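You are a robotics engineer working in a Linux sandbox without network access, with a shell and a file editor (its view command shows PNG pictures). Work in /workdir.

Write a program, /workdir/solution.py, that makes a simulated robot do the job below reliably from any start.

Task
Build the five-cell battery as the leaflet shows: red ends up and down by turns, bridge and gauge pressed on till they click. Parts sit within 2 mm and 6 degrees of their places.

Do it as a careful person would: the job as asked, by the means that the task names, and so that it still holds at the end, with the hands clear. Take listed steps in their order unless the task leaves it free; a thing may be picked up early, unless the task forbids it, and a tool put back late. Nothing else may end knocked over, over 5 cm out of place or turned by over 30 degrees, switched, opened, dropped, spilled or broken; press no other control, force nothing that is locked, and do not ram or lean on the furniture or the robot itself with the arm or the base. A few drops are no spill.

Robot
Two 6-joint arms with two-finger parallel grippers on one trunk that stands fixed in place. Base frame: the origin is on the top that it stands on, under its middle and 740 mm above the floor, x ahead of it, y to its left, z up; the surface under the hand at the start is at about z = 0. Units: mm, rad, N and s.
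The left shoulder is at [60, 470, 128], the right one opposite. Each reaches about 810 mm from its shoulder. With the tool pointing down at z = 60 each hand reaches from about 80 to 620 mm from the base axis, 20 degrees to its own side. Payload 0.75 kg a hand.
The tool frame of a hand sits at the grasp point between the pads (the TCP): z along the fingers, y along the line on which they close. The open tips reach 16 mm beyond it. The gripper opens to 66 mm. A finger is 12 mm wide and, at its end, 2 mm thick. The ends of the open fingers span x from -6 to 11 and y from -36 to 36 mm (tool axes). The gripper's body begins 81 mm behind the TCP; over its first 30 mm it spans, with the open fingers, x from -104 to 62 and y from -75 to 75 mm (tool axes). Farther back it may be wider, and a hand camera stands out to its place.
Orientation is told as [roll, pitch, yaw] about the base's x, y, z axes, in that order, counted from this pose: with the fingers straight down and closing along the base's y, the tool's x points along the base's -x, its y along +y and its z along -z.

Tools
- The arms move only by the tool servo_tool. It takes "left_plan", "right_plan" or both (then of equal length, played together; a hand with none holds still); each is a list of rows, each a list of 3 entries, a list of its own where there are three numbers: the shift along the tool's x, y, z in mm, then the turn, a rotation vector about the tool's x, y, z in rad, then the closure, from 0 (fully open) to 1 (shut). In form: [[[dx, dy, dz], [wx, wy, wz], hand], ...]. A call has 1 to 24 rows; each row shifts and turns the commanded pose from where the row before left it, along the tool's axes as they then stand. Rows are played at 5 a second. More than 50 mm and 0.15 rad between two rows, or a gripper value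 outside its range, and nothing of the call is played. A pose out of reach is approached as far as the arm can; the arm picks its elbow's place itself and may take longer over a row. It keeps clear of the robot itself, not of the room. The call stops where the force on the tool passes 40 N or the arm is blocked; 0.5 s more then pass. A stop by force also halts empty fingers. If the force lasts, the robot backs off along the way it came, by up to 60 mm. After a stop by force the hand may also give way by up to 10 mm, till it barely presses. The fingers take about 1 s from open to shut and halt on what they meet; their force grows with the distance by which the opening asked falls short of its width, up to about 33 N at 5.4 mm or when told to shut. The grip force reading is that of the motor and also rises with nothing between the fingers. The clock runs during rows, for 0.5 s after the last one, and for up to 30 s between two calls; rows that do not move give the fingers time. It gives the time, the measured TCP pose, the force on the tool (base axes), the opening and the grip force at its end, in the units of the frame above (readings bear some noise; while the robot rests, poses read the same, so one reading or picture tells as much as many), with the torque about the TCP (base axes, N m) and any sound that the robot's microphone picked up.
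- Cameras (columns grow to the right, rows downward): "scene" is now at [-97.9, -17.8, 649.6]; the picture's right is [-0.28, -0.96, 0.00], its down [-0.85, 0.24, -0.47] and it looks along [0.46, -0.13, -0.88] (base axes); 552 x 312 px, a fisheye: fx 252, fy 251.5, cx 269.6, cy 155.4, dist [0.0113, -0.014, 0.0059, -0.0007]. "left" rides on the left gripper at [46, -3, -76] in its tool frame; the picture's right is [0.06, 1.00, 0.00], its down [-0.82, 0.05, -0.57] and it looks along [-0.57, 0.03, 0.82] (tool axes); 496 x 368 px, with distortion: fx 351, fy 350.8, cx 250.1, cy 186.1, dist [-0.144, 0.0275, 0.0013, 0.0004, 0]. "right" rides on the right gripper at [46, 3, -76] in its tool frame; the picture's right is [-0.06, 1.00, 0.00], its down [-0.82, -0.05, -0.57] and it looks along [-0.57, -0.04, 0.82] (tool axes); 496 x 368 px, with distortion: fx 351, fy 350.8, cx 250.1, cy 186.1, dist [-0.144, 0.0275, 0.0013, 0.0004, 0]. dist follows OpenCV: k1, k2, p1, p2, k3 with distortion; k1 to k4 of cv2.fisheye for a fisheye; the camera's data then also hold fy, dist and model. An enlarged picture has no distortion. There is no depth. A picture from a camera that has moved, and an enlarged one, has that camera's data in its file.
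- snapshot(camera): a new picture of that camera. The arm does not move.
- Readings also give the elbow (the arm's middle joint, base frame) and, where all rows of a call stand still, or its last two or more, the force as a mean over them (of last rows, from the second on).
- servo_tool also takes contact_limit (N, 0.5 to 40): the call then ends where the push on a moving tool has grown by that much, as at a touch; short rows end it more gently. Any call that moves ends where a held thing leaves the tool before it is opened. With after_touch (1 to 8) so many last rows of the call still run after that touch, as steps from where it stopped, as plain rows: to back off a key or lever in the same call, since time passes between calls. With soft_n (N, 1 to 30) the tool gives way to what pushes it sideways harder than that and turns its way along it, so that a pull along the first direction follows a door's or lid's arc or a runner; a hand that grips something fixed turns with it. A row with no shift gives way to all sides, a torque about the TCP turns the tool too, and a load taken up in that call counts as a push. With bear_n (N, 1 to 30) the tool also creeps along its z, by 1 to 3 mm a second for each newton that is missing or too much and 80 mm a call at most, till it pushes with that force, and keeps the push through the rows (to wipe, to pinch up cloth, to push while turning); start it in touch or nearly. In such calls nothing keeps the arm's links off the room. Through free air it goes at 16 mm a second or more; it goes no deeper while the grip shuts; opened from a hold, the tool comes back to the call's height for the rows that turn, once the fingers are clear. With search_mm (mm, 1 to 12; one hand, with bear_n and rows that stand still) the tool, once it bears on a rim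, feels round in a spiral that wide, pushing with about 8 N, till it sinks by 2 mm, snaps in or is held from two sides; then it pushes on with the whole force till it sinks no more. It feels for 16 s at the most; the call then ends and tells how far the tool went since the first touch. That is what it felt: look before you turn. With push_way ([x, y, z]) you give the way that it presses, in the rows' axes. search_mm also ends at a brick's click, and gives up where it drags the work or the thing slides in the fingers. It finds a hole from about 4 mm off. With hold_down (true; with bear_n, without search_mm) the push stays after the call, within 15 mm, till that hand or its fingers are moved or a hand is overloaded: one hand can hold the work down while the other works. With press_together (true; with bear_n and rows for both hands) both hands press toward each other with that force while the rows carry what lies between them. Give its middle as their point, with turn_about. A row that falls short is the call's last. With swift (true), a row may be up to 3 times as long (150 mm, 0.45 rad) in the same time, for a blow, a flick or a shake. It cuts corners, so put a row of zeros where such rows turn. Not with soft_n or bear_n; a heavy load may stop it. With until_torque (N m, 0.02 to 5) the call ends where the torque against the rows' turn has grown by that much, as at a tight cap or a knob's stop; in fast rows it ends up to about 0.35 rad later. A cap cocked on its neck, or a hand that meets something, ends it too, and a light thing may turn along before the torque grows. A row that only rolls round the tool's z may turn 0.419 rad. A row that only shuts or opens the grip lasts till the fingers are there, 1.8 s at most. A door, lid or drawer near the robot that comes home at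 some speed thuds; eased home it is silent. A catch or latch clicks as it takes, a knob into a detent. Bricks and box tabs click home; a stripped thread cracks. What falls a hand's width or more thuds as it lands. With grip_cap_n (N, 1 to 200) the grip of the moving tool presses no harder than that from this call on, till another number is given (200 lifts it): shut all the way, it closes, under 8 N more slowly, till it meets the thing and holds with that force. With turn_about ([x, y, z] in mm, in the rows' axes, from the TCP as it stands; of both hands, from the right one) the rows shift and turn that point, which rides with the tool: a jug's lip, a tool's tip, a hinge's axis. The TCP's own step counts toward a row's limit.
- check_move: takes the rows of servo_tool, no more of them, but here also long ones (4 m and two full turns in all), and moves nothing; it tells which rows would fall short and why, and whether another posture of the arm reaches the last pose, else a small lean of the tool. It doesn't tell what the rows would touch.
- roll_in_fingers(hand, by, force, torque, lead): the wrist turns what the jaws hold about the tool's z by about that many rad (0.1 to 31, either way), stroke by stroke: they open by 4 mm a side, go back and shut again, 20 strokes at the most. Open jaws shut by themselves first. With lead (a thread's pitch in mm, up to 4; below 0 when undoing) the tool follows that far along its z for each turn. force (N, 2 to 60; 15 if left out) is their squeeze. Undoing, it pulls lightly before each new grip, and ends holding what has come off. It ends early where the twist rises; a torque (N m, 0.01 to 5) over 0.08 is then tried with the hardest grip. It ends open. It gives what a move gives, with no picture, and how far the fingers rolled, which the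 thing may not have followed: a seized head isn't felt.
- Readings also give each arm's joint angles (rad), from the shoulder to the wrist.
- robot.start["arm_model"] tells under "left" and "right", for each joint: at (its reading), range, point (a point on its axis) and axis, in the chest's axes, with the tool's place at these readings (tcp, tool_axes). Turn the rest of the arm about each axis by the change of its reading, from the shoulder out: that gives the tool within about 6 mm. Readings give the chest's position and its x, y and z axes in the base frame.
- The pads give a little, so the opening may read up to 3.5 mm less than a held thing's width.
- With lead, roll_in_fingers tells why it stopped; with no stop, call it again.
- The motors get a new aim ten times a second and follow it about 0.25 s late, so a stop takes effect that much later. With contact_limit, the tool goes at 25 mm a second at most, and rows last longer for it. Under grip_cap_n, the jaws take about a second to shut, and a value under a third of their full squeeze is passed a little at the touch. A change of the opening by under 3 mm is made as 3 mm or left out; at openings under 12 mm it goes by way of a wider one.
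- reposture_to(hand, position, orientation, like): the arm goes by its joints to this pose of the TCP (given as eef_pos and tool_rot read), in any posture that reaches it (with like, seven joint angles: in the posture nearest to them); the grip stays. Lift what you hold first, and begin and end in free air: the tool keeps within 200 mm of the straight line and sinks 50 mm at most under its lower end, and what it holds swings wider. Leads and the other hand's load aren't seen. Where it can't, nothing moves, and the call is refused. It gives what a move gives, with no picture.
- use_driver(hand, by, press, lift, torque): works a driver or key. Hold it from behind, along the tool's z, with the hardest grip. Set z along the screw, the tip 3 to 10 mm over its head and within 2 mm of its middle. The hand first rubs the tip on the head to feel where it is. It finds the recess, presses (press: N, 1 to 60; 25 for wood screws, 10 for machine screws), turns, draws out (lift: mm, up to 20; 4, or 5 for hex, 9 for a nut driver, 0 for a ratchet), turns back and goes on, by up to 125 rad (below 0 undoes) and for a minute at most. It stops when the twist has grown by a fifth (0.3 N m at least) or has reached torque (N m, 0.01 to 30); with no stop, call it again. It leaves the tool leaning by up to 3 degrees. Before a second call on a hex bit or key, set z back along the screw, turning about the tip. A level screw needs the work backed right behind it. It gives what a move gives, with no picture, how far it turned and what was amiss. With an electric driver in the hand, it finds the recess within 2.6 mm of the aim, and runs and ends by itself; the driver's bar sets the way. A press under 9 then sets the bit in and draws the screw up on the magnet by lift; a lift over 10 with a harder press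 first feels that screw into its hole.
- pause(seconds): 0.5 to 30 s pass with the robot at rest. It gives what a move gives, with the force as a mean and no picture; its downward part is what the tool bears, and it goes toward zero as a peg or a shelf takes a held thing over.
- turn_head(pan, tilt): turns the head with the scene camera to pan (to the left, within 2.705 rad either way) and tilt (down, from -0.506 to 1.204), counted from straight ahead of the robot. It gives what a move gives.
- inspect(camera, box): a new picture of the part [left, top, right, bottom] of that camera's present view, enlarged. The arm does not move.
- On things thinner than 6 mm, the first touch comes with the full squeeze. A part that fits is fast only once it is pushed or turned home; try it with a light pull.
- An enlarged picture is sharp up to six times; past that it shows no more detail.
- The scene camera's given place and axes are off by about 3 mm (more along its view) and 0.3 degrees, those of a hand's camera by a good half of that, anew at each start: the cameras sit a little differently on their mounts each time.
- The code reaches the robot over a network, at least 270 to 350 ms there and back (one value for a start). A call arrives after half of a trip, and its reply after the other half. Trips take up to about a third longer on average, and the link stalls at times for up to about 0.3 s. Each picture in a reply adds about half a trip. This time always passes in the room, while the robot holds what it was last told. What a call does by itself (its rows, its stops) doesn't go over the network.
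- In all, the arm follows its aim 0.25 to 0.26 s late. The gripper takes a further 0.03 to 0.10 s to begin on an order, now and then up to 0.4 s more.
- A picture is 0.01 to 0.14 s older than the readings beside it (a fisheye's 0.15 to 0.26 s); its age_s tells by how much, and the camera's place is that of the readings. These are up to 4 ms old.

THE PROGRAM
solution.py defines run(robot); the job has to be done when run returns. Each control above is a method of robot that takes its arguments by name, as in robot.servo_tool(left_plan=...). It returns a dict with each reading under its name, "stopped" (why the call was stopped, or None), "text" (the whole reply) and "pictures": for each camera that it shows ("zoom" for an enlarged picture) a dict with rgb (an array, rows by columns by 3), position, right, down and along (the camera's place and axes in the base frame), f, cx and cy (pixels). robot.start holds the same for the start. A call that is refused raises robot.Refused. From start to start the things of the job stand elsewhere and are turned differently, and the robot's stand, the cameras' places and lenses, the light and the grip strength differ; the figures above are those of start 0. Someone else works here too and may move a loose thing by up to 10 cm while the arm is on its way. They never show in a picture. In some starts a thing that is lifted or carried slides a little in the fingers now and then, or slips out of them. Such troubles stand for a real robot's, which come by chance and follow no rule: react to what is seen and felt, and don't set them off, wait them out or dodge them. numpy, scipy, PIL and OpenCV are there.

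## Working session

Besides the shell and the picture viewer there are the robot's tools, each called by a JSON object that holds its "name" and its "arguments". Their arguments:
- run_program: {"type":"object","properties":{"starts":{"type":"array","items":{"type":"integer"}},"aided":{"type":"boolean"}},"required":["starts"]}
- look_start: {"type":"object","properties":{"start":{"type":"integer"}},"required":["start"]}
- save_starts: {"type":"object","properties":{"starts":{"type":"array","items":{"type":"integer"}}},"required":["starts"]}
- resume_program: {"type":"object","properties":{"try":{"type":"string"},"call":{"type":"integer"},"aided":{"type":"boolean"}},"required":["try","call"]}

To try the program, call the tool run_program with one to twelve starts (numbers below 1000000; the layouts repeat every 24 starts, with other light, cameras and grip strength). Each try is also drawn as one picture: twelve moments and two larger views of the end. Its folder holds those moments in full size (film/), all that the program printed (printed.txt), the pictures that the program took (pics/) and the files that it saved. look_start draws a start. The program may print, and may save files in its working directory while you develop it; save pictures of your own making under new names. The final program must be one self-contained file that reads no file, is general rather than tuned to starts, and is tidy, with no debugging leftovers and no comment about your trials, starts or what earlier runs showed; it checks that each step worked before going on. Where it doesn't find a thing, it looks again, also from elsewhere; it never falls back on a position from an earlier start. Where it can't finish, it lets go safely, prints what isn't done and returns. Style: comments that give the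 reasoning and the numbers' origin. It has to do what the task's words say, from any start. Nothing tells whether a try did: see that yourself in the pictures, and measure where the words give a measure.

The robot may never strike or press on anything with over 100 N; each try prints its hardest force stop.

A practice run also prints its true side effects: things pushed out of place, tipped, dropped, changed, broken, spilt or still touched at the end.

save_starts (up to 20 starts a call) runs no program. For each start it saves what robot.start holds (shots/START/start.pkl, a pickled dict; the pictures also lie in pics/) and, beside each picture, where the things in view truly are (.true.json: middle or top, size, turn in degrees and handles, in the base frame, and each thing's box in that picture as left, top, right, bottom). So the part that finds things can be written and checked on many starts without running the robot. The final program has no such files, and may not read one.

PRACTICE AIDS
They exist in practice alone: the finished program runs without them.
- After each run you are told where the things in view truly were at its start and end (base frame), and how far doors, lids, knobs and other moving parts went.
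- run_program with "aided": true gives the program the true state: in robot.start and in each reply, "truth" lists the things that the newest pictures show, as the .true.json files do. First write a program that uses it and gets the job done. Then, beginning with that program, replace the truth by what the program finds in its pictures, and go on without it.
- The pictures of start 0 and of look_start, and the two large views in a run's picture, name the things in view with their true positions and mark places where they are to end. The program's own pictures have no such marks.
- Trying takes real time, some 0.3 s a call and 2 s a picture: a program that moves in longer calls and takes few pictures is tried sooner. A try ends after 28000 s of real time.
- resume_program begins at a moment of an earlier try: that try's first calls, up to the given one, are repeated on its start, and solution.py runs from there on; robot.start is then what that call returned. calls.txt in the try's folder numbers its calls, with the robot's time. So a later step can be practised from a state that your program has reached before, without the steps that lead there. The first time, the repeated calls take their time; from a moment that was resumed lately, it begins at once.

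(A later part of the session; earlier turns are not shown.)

```bash
cd /workdir && cat src/p1*.py src/p2*.py src/p3*.py
```

```text
"""Build the five-cell battery with the right arm.

Every thing on the bench has a model made of boxes and cylinders. Its edges are fitted to the
pictures, and one Kalman filter turns these fits into the poses of the things and into the
errors of the arm's joints and of both cameras. Each part is looked at before it is gripped,
again in the fingers, and once more in its place. Units: mm, rad, N and s.
"""
import re
from collections import namedtuple
from contextlib import contextmanager
from itertools import groupby, product
from operator import itemgetter

import cv2
import numpy as np
from scipy.signal import fftconvolve
from scipy.sparse.csgraph import dijkstra
from scipy.spatial.transform import Rotation

first = itemgetter(0)


class Trouble(Exception):
    """A step did not go as it should; the bench has to be looked over again."""


class Halted(Trouble):
    """The arm did not get to the end of a move."""


class Dropped(Trouble):
    """The part has left the fingers."""


# ---------------------------------------------------------------- poses, as 4 x 4 matrices

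def frame(rotation=np.eye(3), origin=(0, 0, 0)):
    pose = np.eye(4)
    pose[:3, :3], pose[:3, 3] = rotation, origin
    return pose


def shift(x=0, y=0, z=0):
    return frame(origin=(x, y, z))


def turn(x=0, y=0, z=0):
    return frame(cv2.Rodrigues(np.array([x, y, z], float))[0])


def inv(pose):
    return frame(pose[:3, :3].T, -pose[:3, :3].T @ pose[:3, 3])


def apply(pose, points):
    return np.asarray(points, float) @ pose[:3, :3].T + pose[:3, 3]


def step(x):
    """The pose of a twist: three shifts, then a rotation vector."""
    return shift(*x[:3]) @ turn(*x[3:])


def twist(pose):
    return np.r_[pose[:3, 3], Rotation.from_matrix(pose[:3, :3]).as_rotvec()]


def adjoint(pose):
    """Carries a small twist from the axes of `pose` into those that `pose` is given in."""
    rotation = pose[:3, :3]
    return np.block([[rotation, np.cross(pose[:3, 3], rotation.T).T], [np.zeros((3, 3)), rotation]])


def spread(sigmas, axes=np.eye(4)):
    """Covariance of a pose whose six errors are independent along `axes`, given in its own frame."""
    carry = adjoint(axes)
    return carry @ np.diag(np.square(sigmas)) @ carry.T


def level_at(pose, point):
    """The bench's axes at a point of a thing, in the thing's frame."""
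    return inv(pose) @ frame(origin=apply(pose, point))


def lifted(pose, height):
    return shift(z=height) @ pose


def circle(count):
    return np.linspace(0, 2 * np.pi, count, endpoint=False)


BALL = np.array([way / np.linalg.norm(way) for way in np.array(list(product((-1, 0, 1), repeat=3))) if way.any()])


# ---------------------------------------------------------------- shapes

TABLE, BLACK, ORANGE, PURPLE, RED, GREEN, WOOD, GREY, METAL, PAPER = range(10)
EDGE_GAP = 1.5                      # between the points at which an edge is looked for


class Prism:
    """An upright box or cylinder in its thing's frame, less its holes.

    `rims` tells which of its lower and upper rim are sharp enough to measure by.
    """

    def __init__(self, paint, middle, half, z, corner=0., holes=(), rims=(True, True)):
        self.paint, self.z, self.corner, self.holes, self.sharp = paint, z, corner, holes, rims
        self.middle, self.half = np.array(middle, float), np.array(half, float)
        self.round = corner >= max(half)

    def span(self, origin, rays):
        """Where each ray (a column) enters and leaves the prism, and through which faces."""
        a, b = (self.z[0] - origin[2]) / rays[2], (self.z[1] - origin[2]) / rays[2]
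        enter, leave = np.minimum(a, b), np.maximum(a, b)
        face_in, face_out = np.zeros((2, len(a)), int)
        start = origin[:2] - self.middle
        if self.round:
            norm = rays[0] ** 2 + rays[1] ** 2
            nearest = -(start @ rays[:2]) / norm
            square = nearest ** 2 - (start @ start - self.corner ** 2) / norm
            chord = np.sqrt(np.maximum(square, 0))
            slabs = [(np.where(square > 0, nearest - chord, np.inf), nearest + chord)]
        else:
            ends = [((-h - s) / r, (h - s) / r) for h, s, r in zip(self.half, start, rays)]
            slabs = [(np.minimum(a, b), np.maximum(a, b)) for a, b in ends]
        for face, (a, b) in enumerate(slabs, 1):
            face_in[a > enter], face_out[b < leave] = face, face
            enter, leave = np.maximum(enter, a), np.minimum(leave, b)
        return enter, leave, face_in, face_out

    def hit(self, origin, rays):
        enter, leave, face, _ = self.span(origin, rays)
        for k, hole in enumerate(self.holes, 1):
            a, b, _, wall = hole.span(origin, rays)
            inside = (a <= enter + 1e-6) & (b > enter)
            enter, face = np.where(inside, b, enter), np.where(inside, wall + 3 * k, face)
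        return np.where((enter < leave - 1e-6) & (enter > 0), enter, np.inf), face

    def outline(self, gap):
        """Points round the prism's footprint, and its direction at each."""
        if self.round:
            angle = circle(max(12, int(2 * np.pi * self.corner / gap)))
            out = np.c_[np.cos(angle), np.sin(angle)]
            return self.middle + self.corner * out, out[:, ::-1] * [-1, 1]
        points, along = [], []
        for out in np.array([(1, 0), (-1, 0), (0, 1), (0, -1)]):
            length = self.half @ abs(out[::-1]) - max(self.corner, 0.4)
            for s in np.linspace(-length, length, max(2, int(2 * length / gap))):
                points.append(self.middle + out * self.half + s * out[::-1])
                along.append(out[::-1])
        return np.array(points), np.array(along)

    def rims(self):
        """Rows of a point on a sharp rim and the rim's direction there."""
        points, along = self.outline(EDGE_GAP)
        flat = np.zeros(len(points))
        own = [np.c_[points, flat + z, along, flat] for z, sharp in zip(self.z, self.sharp) if sharp]
        return own + [rim for hole in self.holes for rim in hole.rims()]

    def uprights(self, eye):
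        """The same for a box's upright edges, or for a cylinder's outline as seen from `eye`."""
        low, high = self.z
        if high - low < 3 or (self.corner > 1 and not self.round):
            return []
        if self.round:
            sight = eye[:2] - self.middle
            wide = np.arccos(min(1, self.corner / np.hypot(*sight)))
            angle = np.arctan2(sight[1], sight[0]) + np.array([wide, -wide])
            feet = self.middle + self.corner * np.c_[np.cos(angle), np.sin(angle)]
        else:
            feet = self.middle + (self.half - 0.3 * self.corner) * list(product((1, -1), repeat=2))
        heights = np.linspace(low + 1, high - 1, int((high - low) / EDGE_GAP))
        return [np.array([(*foot, z, 0, 0, 1) for foot in feet for z in heights])]

    def distance(self, points):
        """How far each point is from the prism, its holes filled; below 0 inside it."""
        side = abs(points[:, :2] - self.middle) - self.half + self.corner
        side = np.hypot(*np.maximum(side, 0).T) + np.minimum(side.max(1), 0) - self.corner
        up = np.maximum(self.z[0] - points[:, 2], points[:, 2] - self.z[1])
        return np.hypot(np.maximum(side, 0), np.maximum(up, 0)) + np.minimum(np.maximum(side, up), 0)


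def disc(paint, middle, radius, z, **more):
    return Prism(paint, middle, (radius, radius), z, radius, **more)


class Kind:
    """The model of a thing: its prisms, the colours that betray it and the ways it can rest.

    The rare ways are believed only where they fit a picture better by a tenth. `lean` is how far it
    may be from level as it rests: a loose part may lie over a board's edge.
    """

    def __init__(self, name, colours, prisms, rests=(np.eye(4),), rare=(), lean=0.15):
        self.name, self.colours, self.prisms, self.lean = name, colours, prisms, lean
        self.rests = [(rest, 1) for rest in rests] + [(rest, 0.9) for rest in rare]
        self.rims = np.vstack([rim for prism in prisms for rim in prism.rims()])
        low = np.min([[*(p.middle - p.half), p.z[0]] for p in prisms], 0)
        high = np.max([[*(p.middle + p.half), p.z[1]] for p in prisms], 0)
        self.corners = np.array(list(product(*zip(low, high))))
        self.middle, self.half, self.radius = (low + high) / 2, (high - low) / 2, np.linalg.norm(high - low) / 2
        self.skin = np.array([(*point, z) for p in prisms for point in p.outline(6)[0]
                              for z in np.linspace(*p.z, 2 + int((p.z[1] - p.z[0]) / 12))])

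    def edges(self, eye):
        return np.vstack([self.rims] + [edge for prism in self.prisms for edge in prism.uprights(eye)])

    def distance(self, points):
        return np.min([prism.distance(points) for prism in self.prisms], 0)


# ---------------------------------------------------------------- the things, as measured in close-ups

# In the finished battery all these frames are parallel: x along the row of cells, the card on the -y side.
SOCKETS = [(24 * k, 0) for k in range(-2, 3)]
POSTS = [(-72, 0), (72, 0)]
BASE_TOP = 6                        # of the two wooden boards and of the holder's plate
BEVEL = 1.0                         # their lower edges show this far above the table
LEVEL = 1e-3
UPPER_RIM, NO_RIM = (False, True), (False, False)
UPRIGHT, OVERTURNED = np.eye(4), turn(x=np.pi)
ON_ITS_SIDE = turn(x=np.pi / 2), turn(x=-np.pi / 2)

HOLDER = Kind("holder", [BLACK], [
    Prism(BLACK, (0, -8.1), (81.8, 29.8), (BEVEL, BASE_TOP), 5),
    Prism(BLACK, (0, 0), (62, 14), (BASE_TOP, 26), 3,
          [disc(None, at, radius, z, rims=UPPER_RIM) for radius, z in ((11, (24.6, 26)), (9.5, (BASE_TOP, 24.6)))
           for at in SOCKETS]),
    *[disc(METAL, at, 5, (BASE_TOP, 6.3), rims=UPPER_RIM) for at in SOCKETS],
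    *[disc(BLACK, at, 6.4, (BASE_TOP, 48.3)) for at in POSTS],
    *[disc(BLACK, at, 3.9, (48.3, 77), rims=NO_RIM) for at in POSTS],
    *[Prism(BLACK, (x, -28), (3.2, 4), (BASE_TOP, 24.6)) for x in (-28.25, 28.25)]],
    lean=LEVEL)
CARD = Kind("card", [GREEN, BLACK], [
    Prism(GREEN, (0, 0), (28, 0.8), (-19, 19)),
    Prism(BLACK, (-15.1, -1.9), (5.9, 1.1), (2.8, 12.3)),
    Prism(BLACK, (14.5, -2.9), (5.5, 2.1), (1, 11)),
    *[Prism(METAL, (x, -2.9), (2.6, 2.1), (-5.5, 0), 2, rims=NO_RIM) for x in (-6.7, 1.2)]],
    rare=ON_ITS_SIDE)
CELL = Kind("cell", [PURPLE, RED], [
    disc(PURPLE, (0, 0), 9.1, (-31.9, 20.1)),
    disc(RED, (0, 0), 9.1, (20.1, 31.8), rims=UPPER_RIM),
    disc(METAL, (0, 0), 4.6, (31.8, 32.4), rims=UPPER_RIM),
    disc(METAL, (0, 0), 6.9, (-32.3, -31.9), rims=(True, False))],
    (UPRIGHT, OVERTURNED, ON_ITS_SIDE[0]))
SPACER = Kind("spacer", [ORANGE], [
    Prism(ORANGE, (0, 0), (80, 14), (-4, 4), 4,
          [disc(None, at, 10, (-4, 4)) for at in SOCKETS] + [disc(None, at, 4.5, (-4, 4)) for at in POSTS])])
BRIDGE = Kind("bridge", [ORANGE, RED], [
    Prism(ORANGE, (0, 0), (81.7, 15.8), (-6.4, 7), 4),
    Prism(ORANGE, (0, 0), (19.5, 11.6), (7, 12.2), 0, [Prism(None, (0, 0), (17.4, 9.4), (7, 12.2))]),
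    *[disc(paint, (x, 0), 5.85, (7, 15.1)) for paint, x in ((RED, -52), (BLACK, 52))],
    *[disc(METAL, (x, 0), 2.4, (15.1, 16.3), rims=UPPER_RIM) for x in (-52, 52)]],
    rare=(OVERTURNED, *ON_ITS_SIDE))
GAUGE = Kind("gauge", [BLACK, GREEN], [
    Prism(BLACK, (0, 0), (17, 8.85), (-8.35, 8.35), 1),
    *[Prism(GREEN, (7.06 * k, 0), (2.7, 4.55), (8.35, 8.95), rims=UPPER_RIM) for k in (-1.5, -0.5, 0.5, 1.5)]],
    (UPRIGHT, ON_ITS_SIDE[0]), (turn(x=np.pi / 4), OVERTURNED, turn(y=np.pi / 2)))
# Turned so, a part keeps its outline and differs only in its colours.
LOOK_ALIKES = {CARD: [turn(z=np.pi)], CELL: [OVERTURNED], BRIDGE: [turn(z=np.pi)], GAUGE: [OVERTURNED, *ON_ITS_SIDE]}
RACK = Kind("rack", [WOOD], [
    Prism(WOOD, (0, 0), (80, 65), (BEVEL, BASE_TOP)),
    *[Prism(GREY, (0, y), (xs[-1] + 16.5, 14), (BASE_TOP, 21.7), 4,
            [disc(None, (x, y), 10.2, (BASE_TOP, 21.7), rims=UPPER_RIM) for x in xs])
      for y, xs in ((-28, (-50, 0, 50)), (28, (-25, 25)))]],
    lean=LEVEL)
BOARD = Kind("parts board", [WOOD], [
    Prism(WOOD, (0, 0), (95, 85), (BEVEL, BASE_TOP)),
    *[Prism(GREY, (x, -67), (3.2, 4), (BASE_TOP, 20)) for x in (-68.3, -11.7)]],
    lean=LEVEL)
# The leaflet is an A3 sheet on a stand. It is known by its large drawing of the battery from above.
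LEAFLET = Kind("leaflet", [ORANGE, BLACK], [
    Prism(PAPER, (0, 148.5), (210, 148.5), (-3, 0)),
    Prism(BLACK, (101.5, 46), (92.5, 34), (0, 0.1), 6, rims=UPPER_RIM),
    Prism(ORANGE, (101.5, 55), (92.5, 18), (0.1, 0.2), 4, rims=UPPER_RIM),
    Prism(BLACK, (101.5, 55), (20, 11), (0.2, 0.3), rims=UPPER_RIM)],
    (turn(x=np.radians(62)),), lean=0.03)
ARM_BASE = [Kind("arm's base", [], [disc(BLACK, (60, -470), radius, (0, top))]) for radius, top in ((110, 18), (74, 80), (52, 150))]
KEEP_OUT = Kind("zone round the base", [], [disc(BLACK, (60, -470), 110, (-50, 87))])      # as check_move tells it
FIXTURES = ARM_BASE + [Kind("mast", [], [disc(GREY, (0, 0), 55, (0, 650))]),
                       Kind("wall", [], [Prism(PAPER, (300, -750), (600, 100), (0, 900))])]
```

```bash
cd /workdir && cat src/p4*.py src/p5*.py
```

```text
# ---------------------------------------------------------------- vision

# The paints' colours under white light, the table's taken as 1.
PALETTE = np.array([(1, 1, 1), (.25, .25, .27), (1.2, .62, .12), (.55, .35, .85), (1.1, .22, .2), (.22, .52, .27),
                    (1.05, .85, .55), (.7, .7, .72), (.95, .95, .95), (1.25, 1.18, 1.08)])
SEEN_AS = np.array([TABLE, BLACK, ORANGE, PURPLE, RED, GREEN, WOOD, TABLE, TABLE, TABLE])
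Edges = namedtuple("Edges", "points pixels normals before beyond")
Fit = namedtuple("Fit", "pose information quality")
GOOD, FAIR = 0.8, 0.55              # merits: a true fit in plain view is over the first, a false one under the second
SCATTER = np.random.default_rng(0).normal(size=(40, 6))     # where a poor fit begins again, in sigmas


class Picture:
    """An enlarged picture, which is free of distortion, with its colours balanced on the table's.

    Its paints are named on a grid of samples, `pitch` pixels apart.
    """

    def __init__(self, data, white, pitch=3):
        self.f, self.centre = data["f"], np.array([data["cx"], data["cy"]])
        self.pose, self.rgb, self.pitch = camera_pose(data), data["rgb"], pitch
        self.size = np.array(self.rgb.shape[1::-1])
        self.soft = cv2.GaussianBlur(self.rgb.astype(np.float32), (0, 0), 0.8) / np.float32(white)
        self.paints = name_paints(self.soft[::pitch, ::pitch].copy())
        self.samples = np.indices(self.paints.shape)[::-1].reshape(2, -1).T * pitch
        self.hidden = np.zeros(self.paints.shape, np.uint8)

    def hide(self, corners):
        """Mark what lies behind a convex piece of the robot."""
        if (corners[:, 2] > 5).sum() > 2:
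            outline = cv2.convexHull(np.int32(self.pixels(corners[corners[:, 2] > 5]) / self.pitch * 16))
            cv2.fillConvexPoly(self.hidden, outline, 1, shift=4)

    def pixels(self, points):
        return points[..., :2] / np.maximum(points[..., 2:], 1) * self.f + self.centre

    def rays(self, pixels):
        return np.c_[(pixels - self.centre) / self.f, np.ones(len(pixels))]

    def shows(self, pixels):
        inside = ((pixels > 4) & (pixels < self.size - 5)).all(1)
        column, row = np.clip(pixels / self.pitch + 0.5, 0, np.array(self.hidden.shape[::-1]) - 1).astype(int).T
        return inside & (self.hidden[row, column] == 0)


def name_paints(colours):
    """The likeliest paint of each pixel. Orange turns pink in a glare."""
    hue, saturation, value = cv2.split(cv2.cvtColor(colours, cv2.COLOR_RGB2HSV))
    tinted = (saturation > 0.2) & (saturation * value > 0.06)
    return np.select([tinted & ((hue < 13) | (hue > 330)),
                      tinted & (hue < 48) & (saturation > np.interp(hue, (20, 32), (0.3, 0.7))),
                      tinted & (hue < 56) & (value > 0.3),
                      tinted & (hue >= 56) & (hue < 175),
                      tinted & (hue > 245),
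                      value < 0.5],
                     [RED, ORANGE, WOOD, GREEN, PURPLE, BLACK], TABLE)


def camera_pose(data):
    axes = np.array([data["right"], data["down"], data["along"]]).T
    return frame(Rotation.from_matrix(axes).as_matrix(), data["position"])


def cast(bodies, rays):
    """Depth, paint, face and body that each ray meets first; bodies are (kind, pose in the camera)."""
    depth = np.full(len(rays), np.inf)
    paint, face, body = np.zeros(len(rays), int), np.zeros(len(rays), int), np.full(len(rays), -1)
    unit = rays / np.linalg.norm(rays, axis=1)[:, None]
    for n, (kind, pose) in enumerate(bodies):
        middle = apply(pose, kind.middle)
        near = np.flatnonzero(middle @ middle - (unit @ middle) ** 2 < kind.radius ** 2)
        eye, own = inv(pose)[:3, 3], (rays[near] @ pose[:3, :3]).T + 1e-12
        for k, prism in enumerate(kind.prisms if len(near) else ()):
            distance, side = prism.hit(eye, own)
            first = distance < depth[near]
            met = near[first]
            depth[met], paint[met], body[met] = distance[first], prism.paint, n
            face[met] = (n * 64 + k + 1) * 64 + side[first]
    return depth, paint, face, body


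def sketch(picture, bodies):
    """The paint that each sample should show, and the number of the body there."""
    _, paint, _, body = cast(bodies, picture.rays(picture.samples))
    return SEEN_AS[paint].reshape(picture.paints.shape), body.reshape(picture.paints.shape)


def grown(mask, by):
    return cv2.dilate(np.uint8(mask), np.ones((2 * by + 1,) * 2)) > 0


def unexplained(picture, bodies):
    """The samples that show neither the robot nor the paint of one of these bodies."""
    paint, body = sketch(picture, bodies)
    free = picture.hidden == 0
    for colour in range(BLACK, GREY):
        free &= ~(grown(paint == colour, 1) & (picture.paints == colour))
    for n, (kind, _) in enumerate(bodies):
        if kind is LEAFLET:         # its many small drawings are not in the model
            free &= body != n
    return free


def misses(picture, kind):
    """How much each sample speaks against the body's being there; a foreign paint may just lie on top of it."""
    return np.where(np.isin(picture.paints, [TABLE, WOOD, *kind.colours]), 1, 0.25)


def agreement(picture, bodies):
    """For each colour of the first body, how many samples agree with the picture and how many bear on it."""
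    kind = bodies[0][0]
    paint, body = sketch(picture, bodies)
    shown, counts = picture.hidden == 0, []
    near = grown((body == 0) & (paint != TABLE), 3) & shown
    for colour in kind.colours:
        due, seen = (body == 0) & (paint == colour) & shown, picture.paints == colour
        lacking = misses(picture, kind)[due & ~grown(seen, 1)].sum()
        counts.append(((due & seen).sum(), lacking + (near & seen & ~grown(paint == colour, 1)).sum()))
    return np.array(counts)[:, 0], np.sum(counts, 1) + 1


def likeness(picture, bodies, pose):
    """The share of agreement at this pose. Each colour counts by the root of its area, so that a small one has its say."""
    hits, total = agreement(picture, [(bodies[0][0], pose)] + bodies[1:])
    return (hits / np.sqrt(total)).sum() / np.sqrt(total).sum()


def mistaken(picture, bodies, pose):
    """Whether the colours speak clearly for the first body's lying the other way round."""
    return any(likeness(picture, bodies, pose @ turned) > likeness(picture, bodies, pose) + 0.1
               for turned in LOOK_ALIKES.get(bodies[0][0], ()))


def slide(picture, free, kind, pose, doubt):
    """Move a body across the picture, as far as `doubt` allows, to where its paints match best; with the score."""
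    paint = sketch(picture, [(kind, pose)])[0]
    own = paint != TABLE
    if not own.any():
        return 0, pose
    layers = [(grown(own, 2) & ~own, -0.5 * np.isin(picture.paints, kind.colours))]
    layers += [(paint == colour, np.where(picture.paints == colour, 1, -misses(picture, kind))) for colour in kind.colours]
    score = sum(fftconvolve(np.float32(votes * free), np.float32(mask[::-1, ::-1])) for mask, votes in layers)
    moves = (np.indices(score.shape).reshape(2, -1).T - own.shape + 1)[:, ::-1] * picture.pitch
    ray = picture.rays(picture.samples[own.ravel()].mean(0)[None])
    middle = apply(inv(pose), ray * apply(pose, kind.middle)[2])
    jacobian = slopes(picture, pose, middle[[0, 0]], np.eye(2))
    firmness = np.linalg.inv(jacobian @ doubt @ jacobian.T)
    best = np.argmax(score.ravel() - 1e6 * ((moves @ firmness * moves).sum(1) > 16))      # within four sigmas
    return score.flat[best], pose @ step(doubt @ jacobian.T @ firmness @ moves[best])


def visible_edges(picture, bodies):
    """The edge points of the first body that show, with no other edge within 2.5 px to confuse them."""
    kind, pose = bodies[0]
    edges = kind.edges(inv(pose)[:3, 3])
    points = apply(pose, edges[:, :3])
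    pixels = picture.pixels(points)
    along = picture.pixels(apply(pose, edges[:, :3] + 0.1 * edges[:, 3:])) - pixels
    length = np.hypot(*along.T) + 1e-9
    normals = along[:, ::-1] * [-1, 1] / length[:, None]
    keep = np.flatnonzero(picture.shows(pixels) & (points[:, 2] > 20) & (length * points[:, 2] > 0.02 * picture.f))
    keep = keep[cast(bodies, picture.rays(pixels[keep]))[0] > points[keep, 2] - 0.3]
    probes = np.vstack([pixels[keep] + s * normals[keep] for s in (-2.5, -0.3, 0.3, 2.5)])
    _, paint, face, _ = (result.reshape(4, -1) for result in cast(bodies, picture.rays(probes)))
    plain = (paint[0] == paint[1]) & (paint[2] == paint[3]) & (face[1] != face[2])
    plain &= (paint[1] != paint[2]) | ((face[0] == face[1]) & (face[2] == face[3]))
    keep = keep[plain]
    return Edges(edges[keep, :3], pixels[keep], normals[keep], paint[1, plain], paint[2, plain])


def find_edges(picture, edges, reach):
    """How far along its normal each edge point really lies, and how distinct it is there (0 to 1)."""
    way = np.arange(-reach - 2, reach + 2.1, 0.5)
    lines = edges.pixels[:, None] + way[None, :, None] * edges.normals[:, None]
    aside = (edges.normals[:, ::-1] * [-1.5, 1.5])[:, None]
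    colour = sum(cv2.remap(picture.soft, np.float32(lines + k * aside), None, cv2.INTER_LINEAR,
                           borderMode=cv2.BORDER_REPLICATE) for k in (-1, 0, 1)) / 3
    change, way = colour[:, 2:] - colour[:, :-2], way[1:-1]
    strength = np.linalg.norm(change, axis=2)
    # Between two paints that differ clearly, the colour has to change the right way.
    expected = PALETTE[edges.beyond] - PALETTE[edges.before]
    contrast = np.linalg.norm(expected, axis=1)[:, None]
    strength[(contrast > 0.4) & (np.einsum("nkc,nc->nk", change, expected) < 0.2 * contrast * strength)] = 0
    peak = (strength[:, 1:-1] >= strength[:, :-2]) & (strength[:, 1:-1] > strength[:, 2:])
    score = peak * np.sqrt(strength[:, 1:-1]) * np.exp(-0.5 * (way[1:-1] / (0.6 * reach)) ** 2)
    best, rows = score.argmax(1) + 1, np.arange(len(score))
    a, b, c = (strength[rows, best + k] for k in (-1, 0, 1))
    weight = np.clip((b - 0.02) / 0.09, 0, 1) * (score.max(1) > 0)      # the grain reaches 0.02
    return (way[best] + 0.25 * (a - c) / np.minimum(a - 2 * b + c, -1e-6)) * (weight > 0), weight


def slopes(picture, pose, points, normals):
    """Pixels that each point moves along its normal per unit of the body's twist."""
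    seen = apply(pose, points)
    pull = np.c_[normals, -(normals * seen[:, :2]).sum(1) / seen[:, 2]] * picture.f / seen[:, 2:] @ pose[:3, :3]
    return np.c_[pull, np.cross(points, pull)]


def fit_edges(picture, bodies, start, doubt, widest):
    """Fit the first body to the picture, from `start`; its listed pose is the prior, `doubt` its covariance.

    The quality is the share of its edges, by their contrast, that then lie within 1.2 px or 0.4 mm of a real one.
    """
    (kind, prior), pose, firmness = bodies[0], start, np.linalg.inv(doubt)
    for reach in np.geomspace(widest, 3, 4):
        edges = visible_edges(picture, [(kind, pose)] + bodies[1:])
        if len(edges.points) < 12:
            return None
        offset, weight = find_edges(picture, edges, reach)
        jacobian = slopes(picture, pose, edges.points, edges.normals)
        so_far, x = twist(inv(prior) @ pose), np.zeros(6)
        for scale in reach / np.arange(1, 6):
            # Errors run alike along an edge, so each point counts as no better than half the reach.
            trust = weight / (1 + ((offset - jacobian @ x) / scale) ** 2) ** 2 / (reach / 2) ** 2
            information = jacobian.T @ (jacobian * trust[:, None])
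            x = np.linalg.solve(information + firmness, jacobian.T @ (trust * offset) - firmness @ so_far)
        pose = pose @ step(x)
    clear = np.clip(np.linalg.norm(PALETTE[edges.beyond] - PALETTE[edges.before], axis=1) / 0.4, 0.1, 1)
    met = (abs(offset - jacobian @ x) < max(1.2, 0.4 * picture.f / pose[2, 3])) & (weight > 0.1)
    return Fit(pose, information, clear[met].sum() / (clear.sum() + 2))


def rated_fit(picture, bodies, start, doubt, widest):
    """An edge fit, after its merit: 1 where all its edges and all its colours agree with the picture."""
    fit = fit_edges(picture, bodies, start, doubt, widest)
    if fit is None:
        return 0, None
    colours = likeness(picture, bodies, fit.pose)
    if bodies[0][0] is HOLDER:      # a glare turns its black as light as the table, and it has edges enough
        colours = max(colours, fit.quality)
    return (fit.quality + colours) / 2, fit


def best_fit(picture, bodies, doubt, widest):
    """Fit the first body from its listed pose and, while that comes out poor, from elsewhere within `doubt`."""
    kind, prior = bodies[0]

    def starts():
        free, pose = unexplained(picture, bodies[1:]), prior
        for _ in range(2):
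            pose = slide(picture, free, kind, pose, doubt)[1]
        yield pose
        yield from (prior @ step(jump) for jump in SCATTER @ np.linalg.cholesky(doubt).T)

    merit, fit = rated_fit(picture, bodies, prior, doubt, widest)
    tried = [picture.pixels(apply(prior, kind.corners))]
    for start in starts() if merit < GOOD else ():
        corners = picture.pixels(apply(start, kind.corners))
        if merit < GOOD and abs(corners - tried).max((1, 2)).min() > 8:      # a fit reaches that far by itself
            tried.append(corners)
            merit, fit = max((merit, fit), rated_fit(picture, bodies, start, doubt, 10), key=first)
    moved = twist(inv(prior) @ fit.pose) if fit else np.zeros(6)
    return merit * (moved @ np.linalg.solve(doubt, moved) < 50), fit


def model_error(pose, points):
    """The covariance that no fit of these edge points gets below, as models and edges are off by 0.15 to 0.3 mm.

    From afar they are off by more. The distance is told by the size alone, so it is the worse the smaller the part that shows.
    """
    x, y, z = middle = apply(pose, points.mean(0))
    distance = np.linalg.norm(middle)
    sight = inv(pose) @ turn(z=np.arctan2(y, x)) @ turn(y=np.arccos(z / distance)) @ shift(z=distance)
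    size = np.linalg.norm(apply(inv(sight), points)[:, :2].std(0))
    sigmas = np.array([0.15, 0.15, 0.3 * distance / size, 0.25 / size, 0.25 / size, 0.15 / size])
    return spread(sigmas * max(1, distance / 300), sight)


# ---------------------------------------------------------------- the arm

# The right arm's sizes and joint ranges, as robot.start["arm_model"] gives them (its third joint is fixed).
SHOULDER, UPPER_ARM, FOREARM, WRIST = np.array([60., -470., 128.]), np.array([60., 0., 300.]), 300., 199.8
# The ranges are cut by 0.1 rad to leave room for corrections; the wrist's bend keeps off its singularity at 0.
LOWEST, HIGHEST = np.array([-2.95, -1.7, 0.35, -2.95, 0.3, -2.95]), np.array([2.95, 1.12, 3.0, 2.95, 2.1, 2.95])
DOWN = turn(y=np.pi)                # the tool's axes when its roll, pitch and yaw are 0
WIDE = 66.                          # the gripper's full opening


def links(joints):
    """The frames after the six joints, the last of them moved out to the TCP."""
    waist = frame(origin=SHOULDER) @ turn(z=joints[0])
    upper = waist @ turn(y=joints[1])
    fore = upper @ shift(*UPPER_ARM) @ turn(y=joints[2])
    rolled = fore @ shift(z=FOREARM) @ turn(z=joints[3])
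    bent = rolled @ turn(y=joints[4])
    return waist, upper, fore, rolled, bent, bent @ turn(z=joints[5]) @ shift(z=WRIST)


def tool_pose(joints):
    return links(joints)[-1]


def tool_slopes(joints):
    """The tool's twist per radian of each joint."""
    frames = links(joints)
    return np.array([adjoint(inv(frames[-1]) @ link)[:, axis] for link, axis in zip(frames, (5, 4, 4, 5, 4, 5))]).T


def joints_for(tool):
    """The elbow-up joint angles for a pose of the tool, or for many; beyond its reach the arm is stretched toward it."""
    x, y, z = np.moveaxis(tool[..., :3, 3] - WRIST * tool[..., :3, 2] - SHOULDER, -1, 0)
    upper, crook = np.linalg.norm(UPPER_ARM), np.arctan2(UPPER_ARM[0], UPPER_ARM[2])
    bend = np.arccos(np.clip((x ** 2 + y ** 2 + z ** 2 - upper ** 2 - FOREARM ** 2) / (2 * upper * FOREARM), -1, 1))
    lean = np.arctan2(np.hypot(x, y), z) - np.arctan2(FOREARM * np.sin(bend), upper + FOREARM * np.cos(bend))
    waist, pitch = np.arctan2(y, x), lean + bend
    along = np.stack([np.sin(pitch) * np.cos(waist), np.sin(pitch) * np.sin(waist), np.cos(pitch)], -1)
    side = np.stack([-np.sin(waist), np.cos(waist), 0 * waist], -1)
    rest = np.stack([np.cross(side, along), side, along], -2) @ tool[..., :3, :3]      # the tool in the forearm's axes
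    return np.stack([waist, lean - crook, bend + crook, np.arctan2(rest[..., 1, 2], rest[..., 0, 2]),
                     np.arccos(np.clip(rest[..., 2, 2], -1, 1)), np.arctan2(rest[..., 2, 1], -rest[..., 2, 0])], -1)


def spare_turn(joints):
    """How far each joint is from the nearer end of its range."""
    return np.minimum(joints - LOWEST, HIGHEST - joints)


def arch(start, goal, height, drawn_in=0, count=9):
    """A way by the joints, on which the shoulder rises by `height` and the elbow draws the hand in."""
    shares = np.linspace(0, 1, count)
    way = start + np.outer(shares ** 2 * (3 - 2 * shares), goal - start)
    way += np.outer(np.sin(np.pi * shares), (0, -height - drawn_in, drawn_in, 0, 0, 0))
    return np.clip(way, np.min([LOWEST, start, goal], 0), np.max([HIGHEST, start, goal], 0))


def read_tool(reply):
    return frame(Rotation.from_euler("xyz", reply["right_tool_rot"]).as_matrix(), reply["right_eef_pos"]) @ DOWN


def stride(before, after):
    """The move between two sets of joint angles, in rows of the longest kind (50 mm, 0.15 rad) less a margin."""
    move = twist(inv(tool_pose(before)) @ tool_pose(after))
    return max(np.linalg.norm(move[:3]) / 48, np.linalg.norm(move[3:]) / 0.144)


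def paced(way, pace):
    """Rows along a list of joint angles, at `pace` of the top speed, gentle at both ends."""
    gone = np.cumsum([0] + [stride(a, b) + 1e-9 for a, b in zip(way, way[1:])])
    count = int(gone[-1] / pace + 2)
    speed = np.minimum(1, np.minimum(np.arange(count) + 0.7, count - 0.3 - np.arange(count)) / 2)
    marks = np.cumsum(speed) / speed.sum() * gone[-1]
    return list(np.array([np.interp(marks, gone, joint) for joint in np.transpose(way)]).T)


class Arm:
    """Drives the right arm by its joint readings, making up for the joints' sag and friction.

    A joint that turns comes to rest at its aim, plus its sag, less its drag in the way it turned.
    Both are learned after every free move, starting from what is usual for this arm.
    """

    def __init__(self, robot):
        self.robot, self.clicks = robot, 0
        self.load = None                # the width of what the fingers hold
        self.take(robot.start)
        self.aim, self.closure = self.joints, 0.
        self.sag, self.drag = np.zeros(6), np.array([3, 17, 11, 4, 5, 4]) * 1e-3
        self.doubt = np.array([np.diag([8e-3, 0.3 * drag]) ** 2 for drag in self.drag])

    def take(self, reply):
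        self.joints, self.opening = joints_for(read_tool(reply)), reply["right_grip_width"]
        self.push = reply["right_wrist_force"][2]
        self.clicks += bool(re.search("heard:.*(snap|click)", reply["text"]))

    def row(self, before, after):
        move = twist(inv(tool_pose(before)) @ tool_pose(after))
        return [move[:3].tolist(), move[3:].tolist(), self.closure]

    def play(self, aims, **options):
        """Send joint aims as rows; a step that is too long for one row is split."""
        way = [self.aim]
        for aim in aims:
            way.extend(np.linspace(way[-1], aim, int(1.03 * stride(way[-1], aim)) + 2)[1:])
        for part in np.array_split(np.arange(1, len(way)), (len(way) + 22) // 24):
            reply = self.robot.servo_tool(right_plan=[self.row(way[k - 1], way[k]) for k in part], **options)
            self.take(reply)
            self.aim = way[part[-1]]
            halt = reply["stopped"] or ("a pose was out of reach" if "out of reach" in reply["text"] else "")
            if halt:
                self.aim = self.joints      # the next rows count from where the arm is
                self.doubt[:, 0, 0] += 8e-3 ** 2
            if self.load and ("left the tool" in halt or self.opening < self.load - 5):
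                raise Dropped("the part has left the fingers")
            if halt:
                raise Halted(halt)

    def reaches(self, tool):
        """Whether the robot, which keeps a distance from its own body, would come to this reading of the tool."""
        way = [*arch(self.aim, joints_for(tool @ shift(z=-80)), 0.35), joints_for(tool) - self.sag]
        return "fall short" not in self.robot.check_move(right_plan=[self.row(*pair) for pair in zip(way, way[1:])])["text"]

    def follow(self, rows, opening=None, free=True, **options):
        """Move through these joint readings, one a row; `free` says that nothing is touched on the way."""
        if opening is not None:
            self.closure = 1 - float(opening) / WIDE
        trail = [self.joints] * 3 + rows
        # A joint has to be led by its whole drag as soon as it is to turn by 2 mrad.
        ways = [np.clip((row - earlier) / 2e-3, -1, 1) for row, earlier in zip(rows, trail)]
        aims = [row - self.sag + way * self.drag for row, way in zip(rows, ways)]
        self.play(aims + aims[-1:], **options)
        self.doubt[:, 0, 0] += (1e-3 + 8e-3 * min(1, np.linalg.norm(rows[-1] - trail[0]))) ** 2
        for j in np.flatnonzero(abs(ways[-1]) == 1) if free else ():
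            weights = np.array([1, -ways[-1][j]])
            gain = self.doubt[j] @ weights / (weights @ self.doubt[j] @ weights + 2e-3 ** 2)
            self.sag[j], self.drag[j] = (self.sag[j], self.drag[j]) + gain * (self.joints[j] - rows[-1][j])
            self.doubt[j] -= np.outer(gain, weights @ self.doubt[j])

    def grip(self, opening):
        """Work the fingers alone, and wait for them."""
        self.closure = 1 - float(opening) / WIDE
        self.play([self.aim] * 2)


def slab(*sections):
    """Corners of a solid between two rectangles, each given as z, two x and two y."""
    return np.array([(x, y, z) for z, xs, ys in sections for x, y in product(xs, ys)], float)


def finger(side, opening):
    """A finger's three pieces in the tool's frame: a wedge, thin at the tip, whose pad leans back a little."""
    sections = [(z, xs, side * (opening / 2 + np.array(ys))) for z, xs, ys in (
        (16, (-3, 8), (0, 2)), (-30, (-19, 24), (3, 23)), (-52, (-28, 33), (5, 28)), (-75, (-20, 25), (6, 28)))]
    return [slab(*pair) for pair in zip(sections, sections[1:])]


def block(xs, ys, zs):
    return slab(*[(z, xs, ys) for z in zs])


# The finger rail, the camera, the bracket opposite it and the wrist, in the tool's frame.
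HAND = [block((-24, 32), (-75, 75), (-75, -104)), block((32, 62), (-11, 11), (-68, -92)),
        block((-108, -20), (-26, 26), (-98, -150)), block((-42, 42), (-42, 42), (-104, -235))]


def studded(piece, gap):
    """Points on the faces of a piece, about `gap` apart."""
    corners = piece.reshape(2, 2, 2, 3)
    counts = [2 + int(np.linalg.norm(np.diff(corners, axis=k), axis=3).max() / gap) for k in range(3)]
    shares = [np.linspace((1, 0), (0, 1), count) for count in counts]
    outer = np.ones(counts, bool)
    outer[1:-1, 1:-1, 1:-1] = False
    return np.einsum("ai,bj,ck,ijkx->abcx", *shares, corners)[outer]
```

```bash
cd /workdir && cat src/p6*.py src/p7*.py
```

```text
# ---------------------------------------------------------------- what is known, and how well

class Node:
    """A frame that hangs on another one, or on the bench. Its error is a twist in its own axes."""

    def __init__(self, number, kind=None):
        self.slot, self.kind = slice(6 * number, 6 * number + 6), kind
        self.parent = self.local = None             # no local pose: not found yet, or lost

    @property
    def found(self):
        return self.local is not None and (self.parent is None or self.parent.found)

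    @property
    def pose(self):
        return self.parent.pose @ self.local if self.parent else self.local

    @property
    def skin(self):
        return apply(self.pose, self.kind.skin)

    def jacobian(self, size):
        rows = adjoint(inv(self.local)) @ self.parent.jacobian(size) if self.parent else np.zeros((6, size))
        rows[:, self.slot] += np.eye(6)
        return rows

    def correct(self, error):
        if self.local is not None:
            self.local = self.local @ step(error)


class Tool(Node):
    """The true tool frame. Its errors are the six angles by which the joints differ from their readings."""
    found = True

    def __init__(self, number, arm):
        super().__init__(number)
        self.arm, self.offsets = arm, np.zeros(6)

    @property
    def joints(self):
        return self.arm.joints + self.offsets

    @property
    def pose(self):
        return tool_pose(self.joints)

    def jacobian(self, size):
        rows = np.zeros((6, size))
        rows[:, self.slot] = tool_slopes(self.joints)
        return rows

    def correct(self, error):
        self.offsets = self.offsets + error


class Belief:
    """One Kalman filter over the tool, the two cameras and all things."""

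    def __init__(self, arm, kinds):
        self.tool, self.hand, self.head = Tool(0, arm), Node(1), Node(2)
        self.things = [Node(number, kind) for number, kind in enumerate(kinds, 3)]
        self.size = 6 * (3 + len(kinds))
        self.doubt = np.zeros((self.size, self.size))

    def put(self, node, parent, local, doubt):
        """Forget all about a node, and hang it up anew."""
        node.parent, node.local = parent, local
        self.doubt[node.slot], self.doubt[:, node.slot] = 0, 0
        self.loosen(node, doubt)

    def loosen(self, node, doubt):
        self.doubt[node.slot, node.slot] += doubt

    def between(self, viewer, node):
        """The node's pose in the viewer's frame (None is the bench's), and how all errors bear on that."""
        if viewer is None:
            return node.pose, node.jacobian(self.size)
        pose = inv(viewer.pose) @ node.pose
        return pose, node.jacobian(self.size) - adjoint(inv(pose)) @ viewer.jacobian(self.size)

    def hand_over(self, node, parent):
        """From now on the node moves with this parent."""
        change = np.eye(self.size)
        node.local, change[node.slot] = self.between(parent, node)
        node.parent, self.doubt = parent, change @ self.doubt @ change.T

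    def observe(self, jacobian, surprise, noise):
        gain = self.doubt @ jacobian.T @ np.linalg.inv(jacobian @ self.doubt @ jacobian.T + noise)
        keep = np.eye(self.size) - gain @ jacobian
        self.doubt = keep @ self.doubt @ keep.T + gain @ noise @ gain.T
        for node in (self.tool, self.hand, self.head, *self.things):
            node.correct((gain @ surprise)[node.slot])

    def absorb(self, jacobian, doubt, moved, information, floor):
        """Take in an edge fit that has `moved` a pose from its prior, whose covariance was `doubt`."""
        strengths, ways = np.linalg.eigh(information)
        root = (ways * np.sqrt(np.maximum(strengths, 1e-9))).T
        alone = moved + np.linalg.solve(root.T @ root, np.linalg.solve(doubt, moved))     # without the prior's pull
        self.observe(root @ jacobian, root @ alone, np.eye(6) + root @ floor @ root.T)


# ---------------------------------------------------------------- looking

HEAD = -0.5, 1.0                    # pan and tilt that put the whole work area in the middle of the fisheye
AREA = (70, 520), (-630, 170)       # x and y between which the job's things are looked for
KINDS = [LEAFLET, BOARD, RACK, HOLDER, BRIDGE, SPACER, *[CELL] * 5, CARD, GAUGE]       # in the order of the search


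def grid(xs, ys, gap, z=0):
    return np.array([(x, y, z) for x in np.arange(xs[0], xs[1] + 1, gap) for y in np.arange(ys[0], ys[1] + 1, gap)])


def in_area(point):
    return all(low < value < high for value, (low, high) in zip(point, AREA))


def resting(kind, rest, x, y, yaw, floor):
    """The pose of a thing that rests on a level floor with its middle over x, y."""
    pose = turn(z=yaw) @ rest
    middle, lowest = apply(pose, kind.middle), apply(pose, kind.corners)[:, 2].min()
    return shift(x - middle[0], y - middle[1], 0 if kind.lean == LEVEL else floor - lowest) @ pose


def resting_doubt(kind, pose, across):
    """The covariance of such a pose."""
    return spread([across, across, 0.2 + 25 * kind.lean, kind.lean, kind.lean, 0.2], level_at(pose, kind.middle))


class Sight(Belief):
    """Finds the things with the head's camera, and keeps track of them with both cameras."""

    def __init__(self, robot, arm):
        super().__init__(arm, KINDS)
        self.robot, self.arm = robot, arm
        self.holder, self.bridge = self.things[3:5]
        robot.turn_head(pan=HEAD[0], tilt=HEAD[1])
        self.lens = {self.head: robot.snapshot(camera="scene")["pictures"]["scene"],
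                     self.hand: robot.start["pictures"]["right"]}
        self.mount = inv(read_tool(robot.start)) @ camera_pose(self.lens[self.hand])
        # The errors are those that the robot's description names.
        self.doubt_joints()
        self.put(self.hand, self.tool, self.mount, spread([1.5] * 3 + [0.004] * 3))
        self.put(self.head, None, camera_pose(self.lens[self.head]), spread([3, 3, 5] + [0.005] * 3))
        self.white, self.last_joints = {}, arm.joints

    def doubt_joints(self):
        self.put(self.tool, None, None, np.diag([0.02, 0.015, 0.015, 0.035, 0.035, 0.04]) ** 2)

    def known(self, *left_out):
        return [thing for thing in self.things if thing.found and thing not in left_out]

    def play(self, thing, by):
        """The covariance of a shift by about so many mm: between the pads, or along what the thing rests on."""
        if thing.parent is self.tool:
            return spread(by * np.array([1, 0.2, 1, 0.5 / thing.kind.radius, 0.045, 0.5 / thing.kind.radius]), inv(thing.local) @ shift(z=12))
        lean = thing.kind.lean
        return spread(by * np.array([1, 1, 2 * lean, 0.1 * lean, 0.1 * lean, 1 / thing.kind.radius]),
                      level_at(thing.pose, thing.kind.middle))

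    def nudged(self, thing, by):
        self.loosen(thing, self.play(thing, by))

    def bodies(self, camera, things):
        view = inv(camera.pose)
        return [(thing.kind, view @ thing.pose) for thing in things]

    def photograph(self, camera, points, pitch=3):
        """An enlarged picture round these points, with the robot marked in it; None if they are out of view."""
        lens, seen = self.lens[camera], apply(inv(camera.pose), points)
        size = np.array(lens["rgb"].shape[1::-1])
        aside = np.hypot(*seen[:, :2].T) + 1e-9
        angle = np.arctan2(aside, seen[:, 2])
        # Only a box is wanted, so both lenses are taken simply: the hand's lies between a pinhole and a fisheye.
        radius = angle if camera is self.head else (angle + np.tan(np.minimum(angle, 1.2))) / 2
        pixels = [lens["cx"], lens["cy"]] + seen[:, :2] * (lens["f"] * radius / aside)[:, None]
        pixels = pixels[((pixels > 0) & (pixels < size)).all(1)]
        if len(pixels) < 3:
            return None
        margin = 8 if camera is self.head else 30
        half = np.maximum(np.ptp(pixels, axis=0) / 2 + margin, size.max() / 12 if camera is self.head else size / 5)
        middle = (pixels.min(0) + pixels.max(0)) / 2
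        box = np.r_[np.maximum(middle - half, 0), np.minimum(middle + half, size)]
        data = self.robot.inspect(camera="scene" if camera is self.head else "right", box=box.astype(int).tolist())["pictures"]["zoom"]
        if camera is self.hand:     # the arm may have crept on since its last reading
            self.arm.joints = joints_for(camera_pose(data) @ inv(self.mount))
        # The joints' errors change a little with the posture: by some mrad for a radian.
        self.loosen(self.tool, np.eye(6) * (2e-3 ** 2 * np.linalg.norm(self.arm.joints - self.last_joints)))
        self.last_joints = self.arm.joints
        picture = Picture(data, self.white.get(camera, 128), pitch)
        self.hide_robot(picture, camera)
        if camera not in self.white:
            self.white[camera] = self.table_colour(picture, camera)
            hidden, picture = picture.hidden, Picture(data, self.white[camera], pitch)
            picture.hidden = hidden
        return picture

    def table_colour(self, picture, camera):
        """Most of the work area is bare table, so the median of what shows of it is the table's colour."""
        pixels = picture.pixels(apply(inv(camera.pose), grid((100, 400), (-330, 150), 8)))
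        column, row = pixels[picture.shows(pixels)].astype(int).T
        return np.median(picture.rgb[row, column], axis=0)

    def hide_robot(self, picture, camera):
        view, tool = inv(camera.pose), self.tool.pose
        pieces = [apply(tool, piece) for side in (1, -1) for piece in finger(side, self.arm.opening)]
        margin = 1.5
        if camera is self.head:
            _, upper, fore, rolled, _, _ = links(self.tool.joints)
            limbs = [upper[:3, 3], apply(upper, (0, 0, UPPER_ARM[2])), fore[:3, 3], rolled[:3, 3]]
            pieces += [apply(tool, piece) for piece in HAND]
            pieces += [np.vstack([ends[0] + 42 * BALL, ends[1] + 42 * BALL]) for ends in zip(limbs, limbs[1:])]
            for tier in ARM_BASE:
                picture.hide(apply(view, tier.skin))
            # Until the hand's camera has seen the bench, the arm's place is known only roughly.
            margin = 3 + 250 * np.sqrt(np.diag(self.doubt)[self.tool.slot].max())
        for piece in pieces:
            picture.hide(apply(view, (piece[:, None] + margin * BALL).reshape(-1, 3)))

    def measure(self, picture, camera, thing, reach=10, may_have_moved=True):
        """Fit a thing to a picture. True if it is about where it should be, False if not, None if it hardly shows."""
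        prior, jacobian = self.between(camera, thing)
        bodies = self.bodies(camera, [thing] + self.known(thing))
        points = visible_edges(picture, bodies).points
        if len(points) < 15 or agreement(picture, bodies)[1].sum() < 40:
            return None
        plain, floor = len(points) > len(thing.kind.rims) / 8, model_error(prior, points)
        doubt = jacobian @ self.doubt @ jacobian.T + floor
        merit, fit = best_fit(picture, bodies, doubt, reach)
        if merit < GOOD and plain and may_have_moved and thing.parent in (None, self.tool):
            # It may have slipped or been pushed. Only a clearly better fit is believed.
            play = self.play(thing, 6)
            afresh = best_fit(picture, bodies, doubt + play, 10)
            if afresh[0] > max(merit + 0.08, 0.7 if thing.parent else GOOD):
                self.loosen(thing, play)
                (merit, fit), doubt = afresh, doubt + play
        # In front of the black holder or fingers, the card's black chips tell nothing.
        if merit < FAIR or (not (thing.kind is CARD and thing.parent) and mistaken(picture, bodies, fit.pose)):
            return False if plain else None
        # Where many edges are not met, some that are met are the wrong ones.
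        floor *= (1 + 10 * max(0, 0.85 - fit.quality)) ** 2
        self.absorb(jacobian, doubt, twist(inv(prior) @ fit.pose), fit.information, floor)
        return True

    def find(self, thing, camera, overview):
        """Look for a thing at every patch of its main colour that nothing known explains, the largest first."""
        kind, eye, others = thing.kind, camera.pose, self.bodies(camera, self.known())
        free = unexplained(overview, others)
        count, _, stats, middles = cv2.connectedComponentsWithStats(np.uint8(free & (overview.paints == kind.colours[0])))
        areas, best = stats[:, cv2.CC_STAT_AREA], (FAIR, None, None)
        for patch in sorted(range(1, count), key=lambda n: -areas[n])[:8]:
            ray = overview.rays(middles[[patch]] * overview.pitch)
            way = eye[:3, :3] @ ray[0]
            spot = eye[:3, 3] + way * (20 - eye[2, 3]) / way[2]
            if best[0] < GOOD and areas[patch] > kind.radius / 8 and (in_area(spot) or kind is LEAFLET):
                picture = self.photograph(camera, spot + 1.4 * kind.radius * BALL)
                places = [(spot, self.floor_under(spot[None])[0])]
                behind = eye[:3, 3] + way * min(cast(others, ray)[0][0], 1e4)
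                if behind[2] > 15 and kind.lean > 0.1 and in_area(behind):      # it may lie on top of what is there
                    places.append((behind + way * 9 / way[2], behind[2]))
                for place in places if picture else ():
                    best = max(best, (*self.search(kind, camera, picture, *place), picture), key=first)
        _, pose, picture = best
        if picture is not None:
            self.put(thing, None, pose, resting_doubt(kind, pose, 20))
            if not self.measure(picture, camera, thing, 4):
                thing.local = None
            elif kind.lean > 0.1:
                self.settle(thing)

    def search(self, kind, camera, picture, spot, floor):
        """Try every way of resting and every yaw near a spot; gives the merit and the pose of the best."""
        view, others = inv(camera.pose), self.bodies(camera, self.known())
        free = unexplained(picture, others)

        def slid(pose, across):
            score, seen = slide(picture, free, kind, view @ pose, resting_doubt(kind, pose, across))
            return score, inv(view) @ seen

        def fitted(pose, reach):
            """A fit counts for less where most of it is out of view, hidden, or explained by other things."""
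            seen = view @ pose
            merit, fit = rated_fit(picture, [(kind, seen)] + others, seen, resting_doubt(kind, pose, 10), reach)
            if fit is None:
                return 0, pose
            whole, shown = (sketch(picture, [(kind, fit.pose)] + more)[1] == 0 for more in ([], others))
            share = picture.shows(picture.pixels(apply(fit.pose, kind.skin))).mean() / 0.8
            return merit * min(1, share, (shown & free).sum() / (0.65 * whole.sum() + 1)), inv(view) @ fit.pose

        best = 0, None
        for rest, odds in kind.rests:
            if best[0] > 0.95 * odds:
                break
            yaws = circle(48 if kind.radius > 60 else 24)
            tries = [slid(resting(kind, rest, *spot[:2], yaw, floor), kind.radius / 5) for yaw in yaws]
            peaks = [this for k, this in enumerate(tries) if this[0] >= max(tries[k - 1][0], tries[k + 1 - len(yaws)][0])]
            merit, pose = max((fitted(slid(pose, 5)[1], 10) for _, pose in sorted(peaks, key=first)[-4:]), key=first)
            if kind.lean > 0.1 and 0.4 < merit < 0.9:     # it may lean on a board's edge
                pivot = frame(origin=apply(pose, kind.middle))
                leans = [pivot @ turn(0.35 * np.cos(way), 0.35 * np.sin(way)) @ inv(pivot) @ pose for way in circle(8)]
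                merit, pose = max((merit + 0.02, pose), *(fitted(lean, 5) for lean in leans), key=first)
            best = max(best, (merit * odds, pose), key=first)
        if best[0] > FAIR and mistaken(picture, [(kind, view @ best[1])] + others, view @ best[1]):
            return max((fitted(best[1] @ turned, 5) for turned in LOOK_ALIKES[kind]), key=first)
        return best

    def floor_under(self, points):
        """The height of the table, or of a board or plate, under each point."""
        floor = np.zeros(len(points))
        for board in self.known():
            if board.kind in (BOARD, RACK, HOLDER):
                plate = board.kind.prisms[0]
                floor[(abs(apply(inv(board.pose), points)[:, :2] - plate.middle) < plate.half - 1).all(1)] = BASE_TOP
        return floor

    def touches(self, thing, gap):
        """Take in that a thing touches what it seemed to be so far above. That tells its distance better than its size."""
        up = thing.pose[2, :3]
        self.observe(np.r_[up, np.cross(thing.kind.middle, up)][None] @ thing.jacobian(self.size), [-gap], np.eye(1) * 0.6 ** 2)

    def settle(self, thing):
        """A loose thing near the table or a board lies on it."""
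        gap = (thing.skin[:, 2] - self.floor_under(thing.skin)).min()
        if gap < 10:
            self.touches(thing, gap)

    def check(self, thing):
        """Measure a thing with the head's camera; it is lost if that shows it to be gone."""
        picture = self.photograph(self.head, thing.skin)
        verdict = picture and self.measure(picture, self.head, thing)
        if verdict is False:
            thing.local = None
        return verdict

    def survey(self, camera, kind=None):
        """Search the camera's whole view for all that is missing, or for that of one kind."""
        missing = [thing for thing in self.things if thing.local is None and kind in (None, thing.kind)]
        overview = missing and self.photograph(camera, grid(*AREA, 30), pitch=2)
        for thing in missing if overview else ():
            self.find(thing, camera, overview)
```

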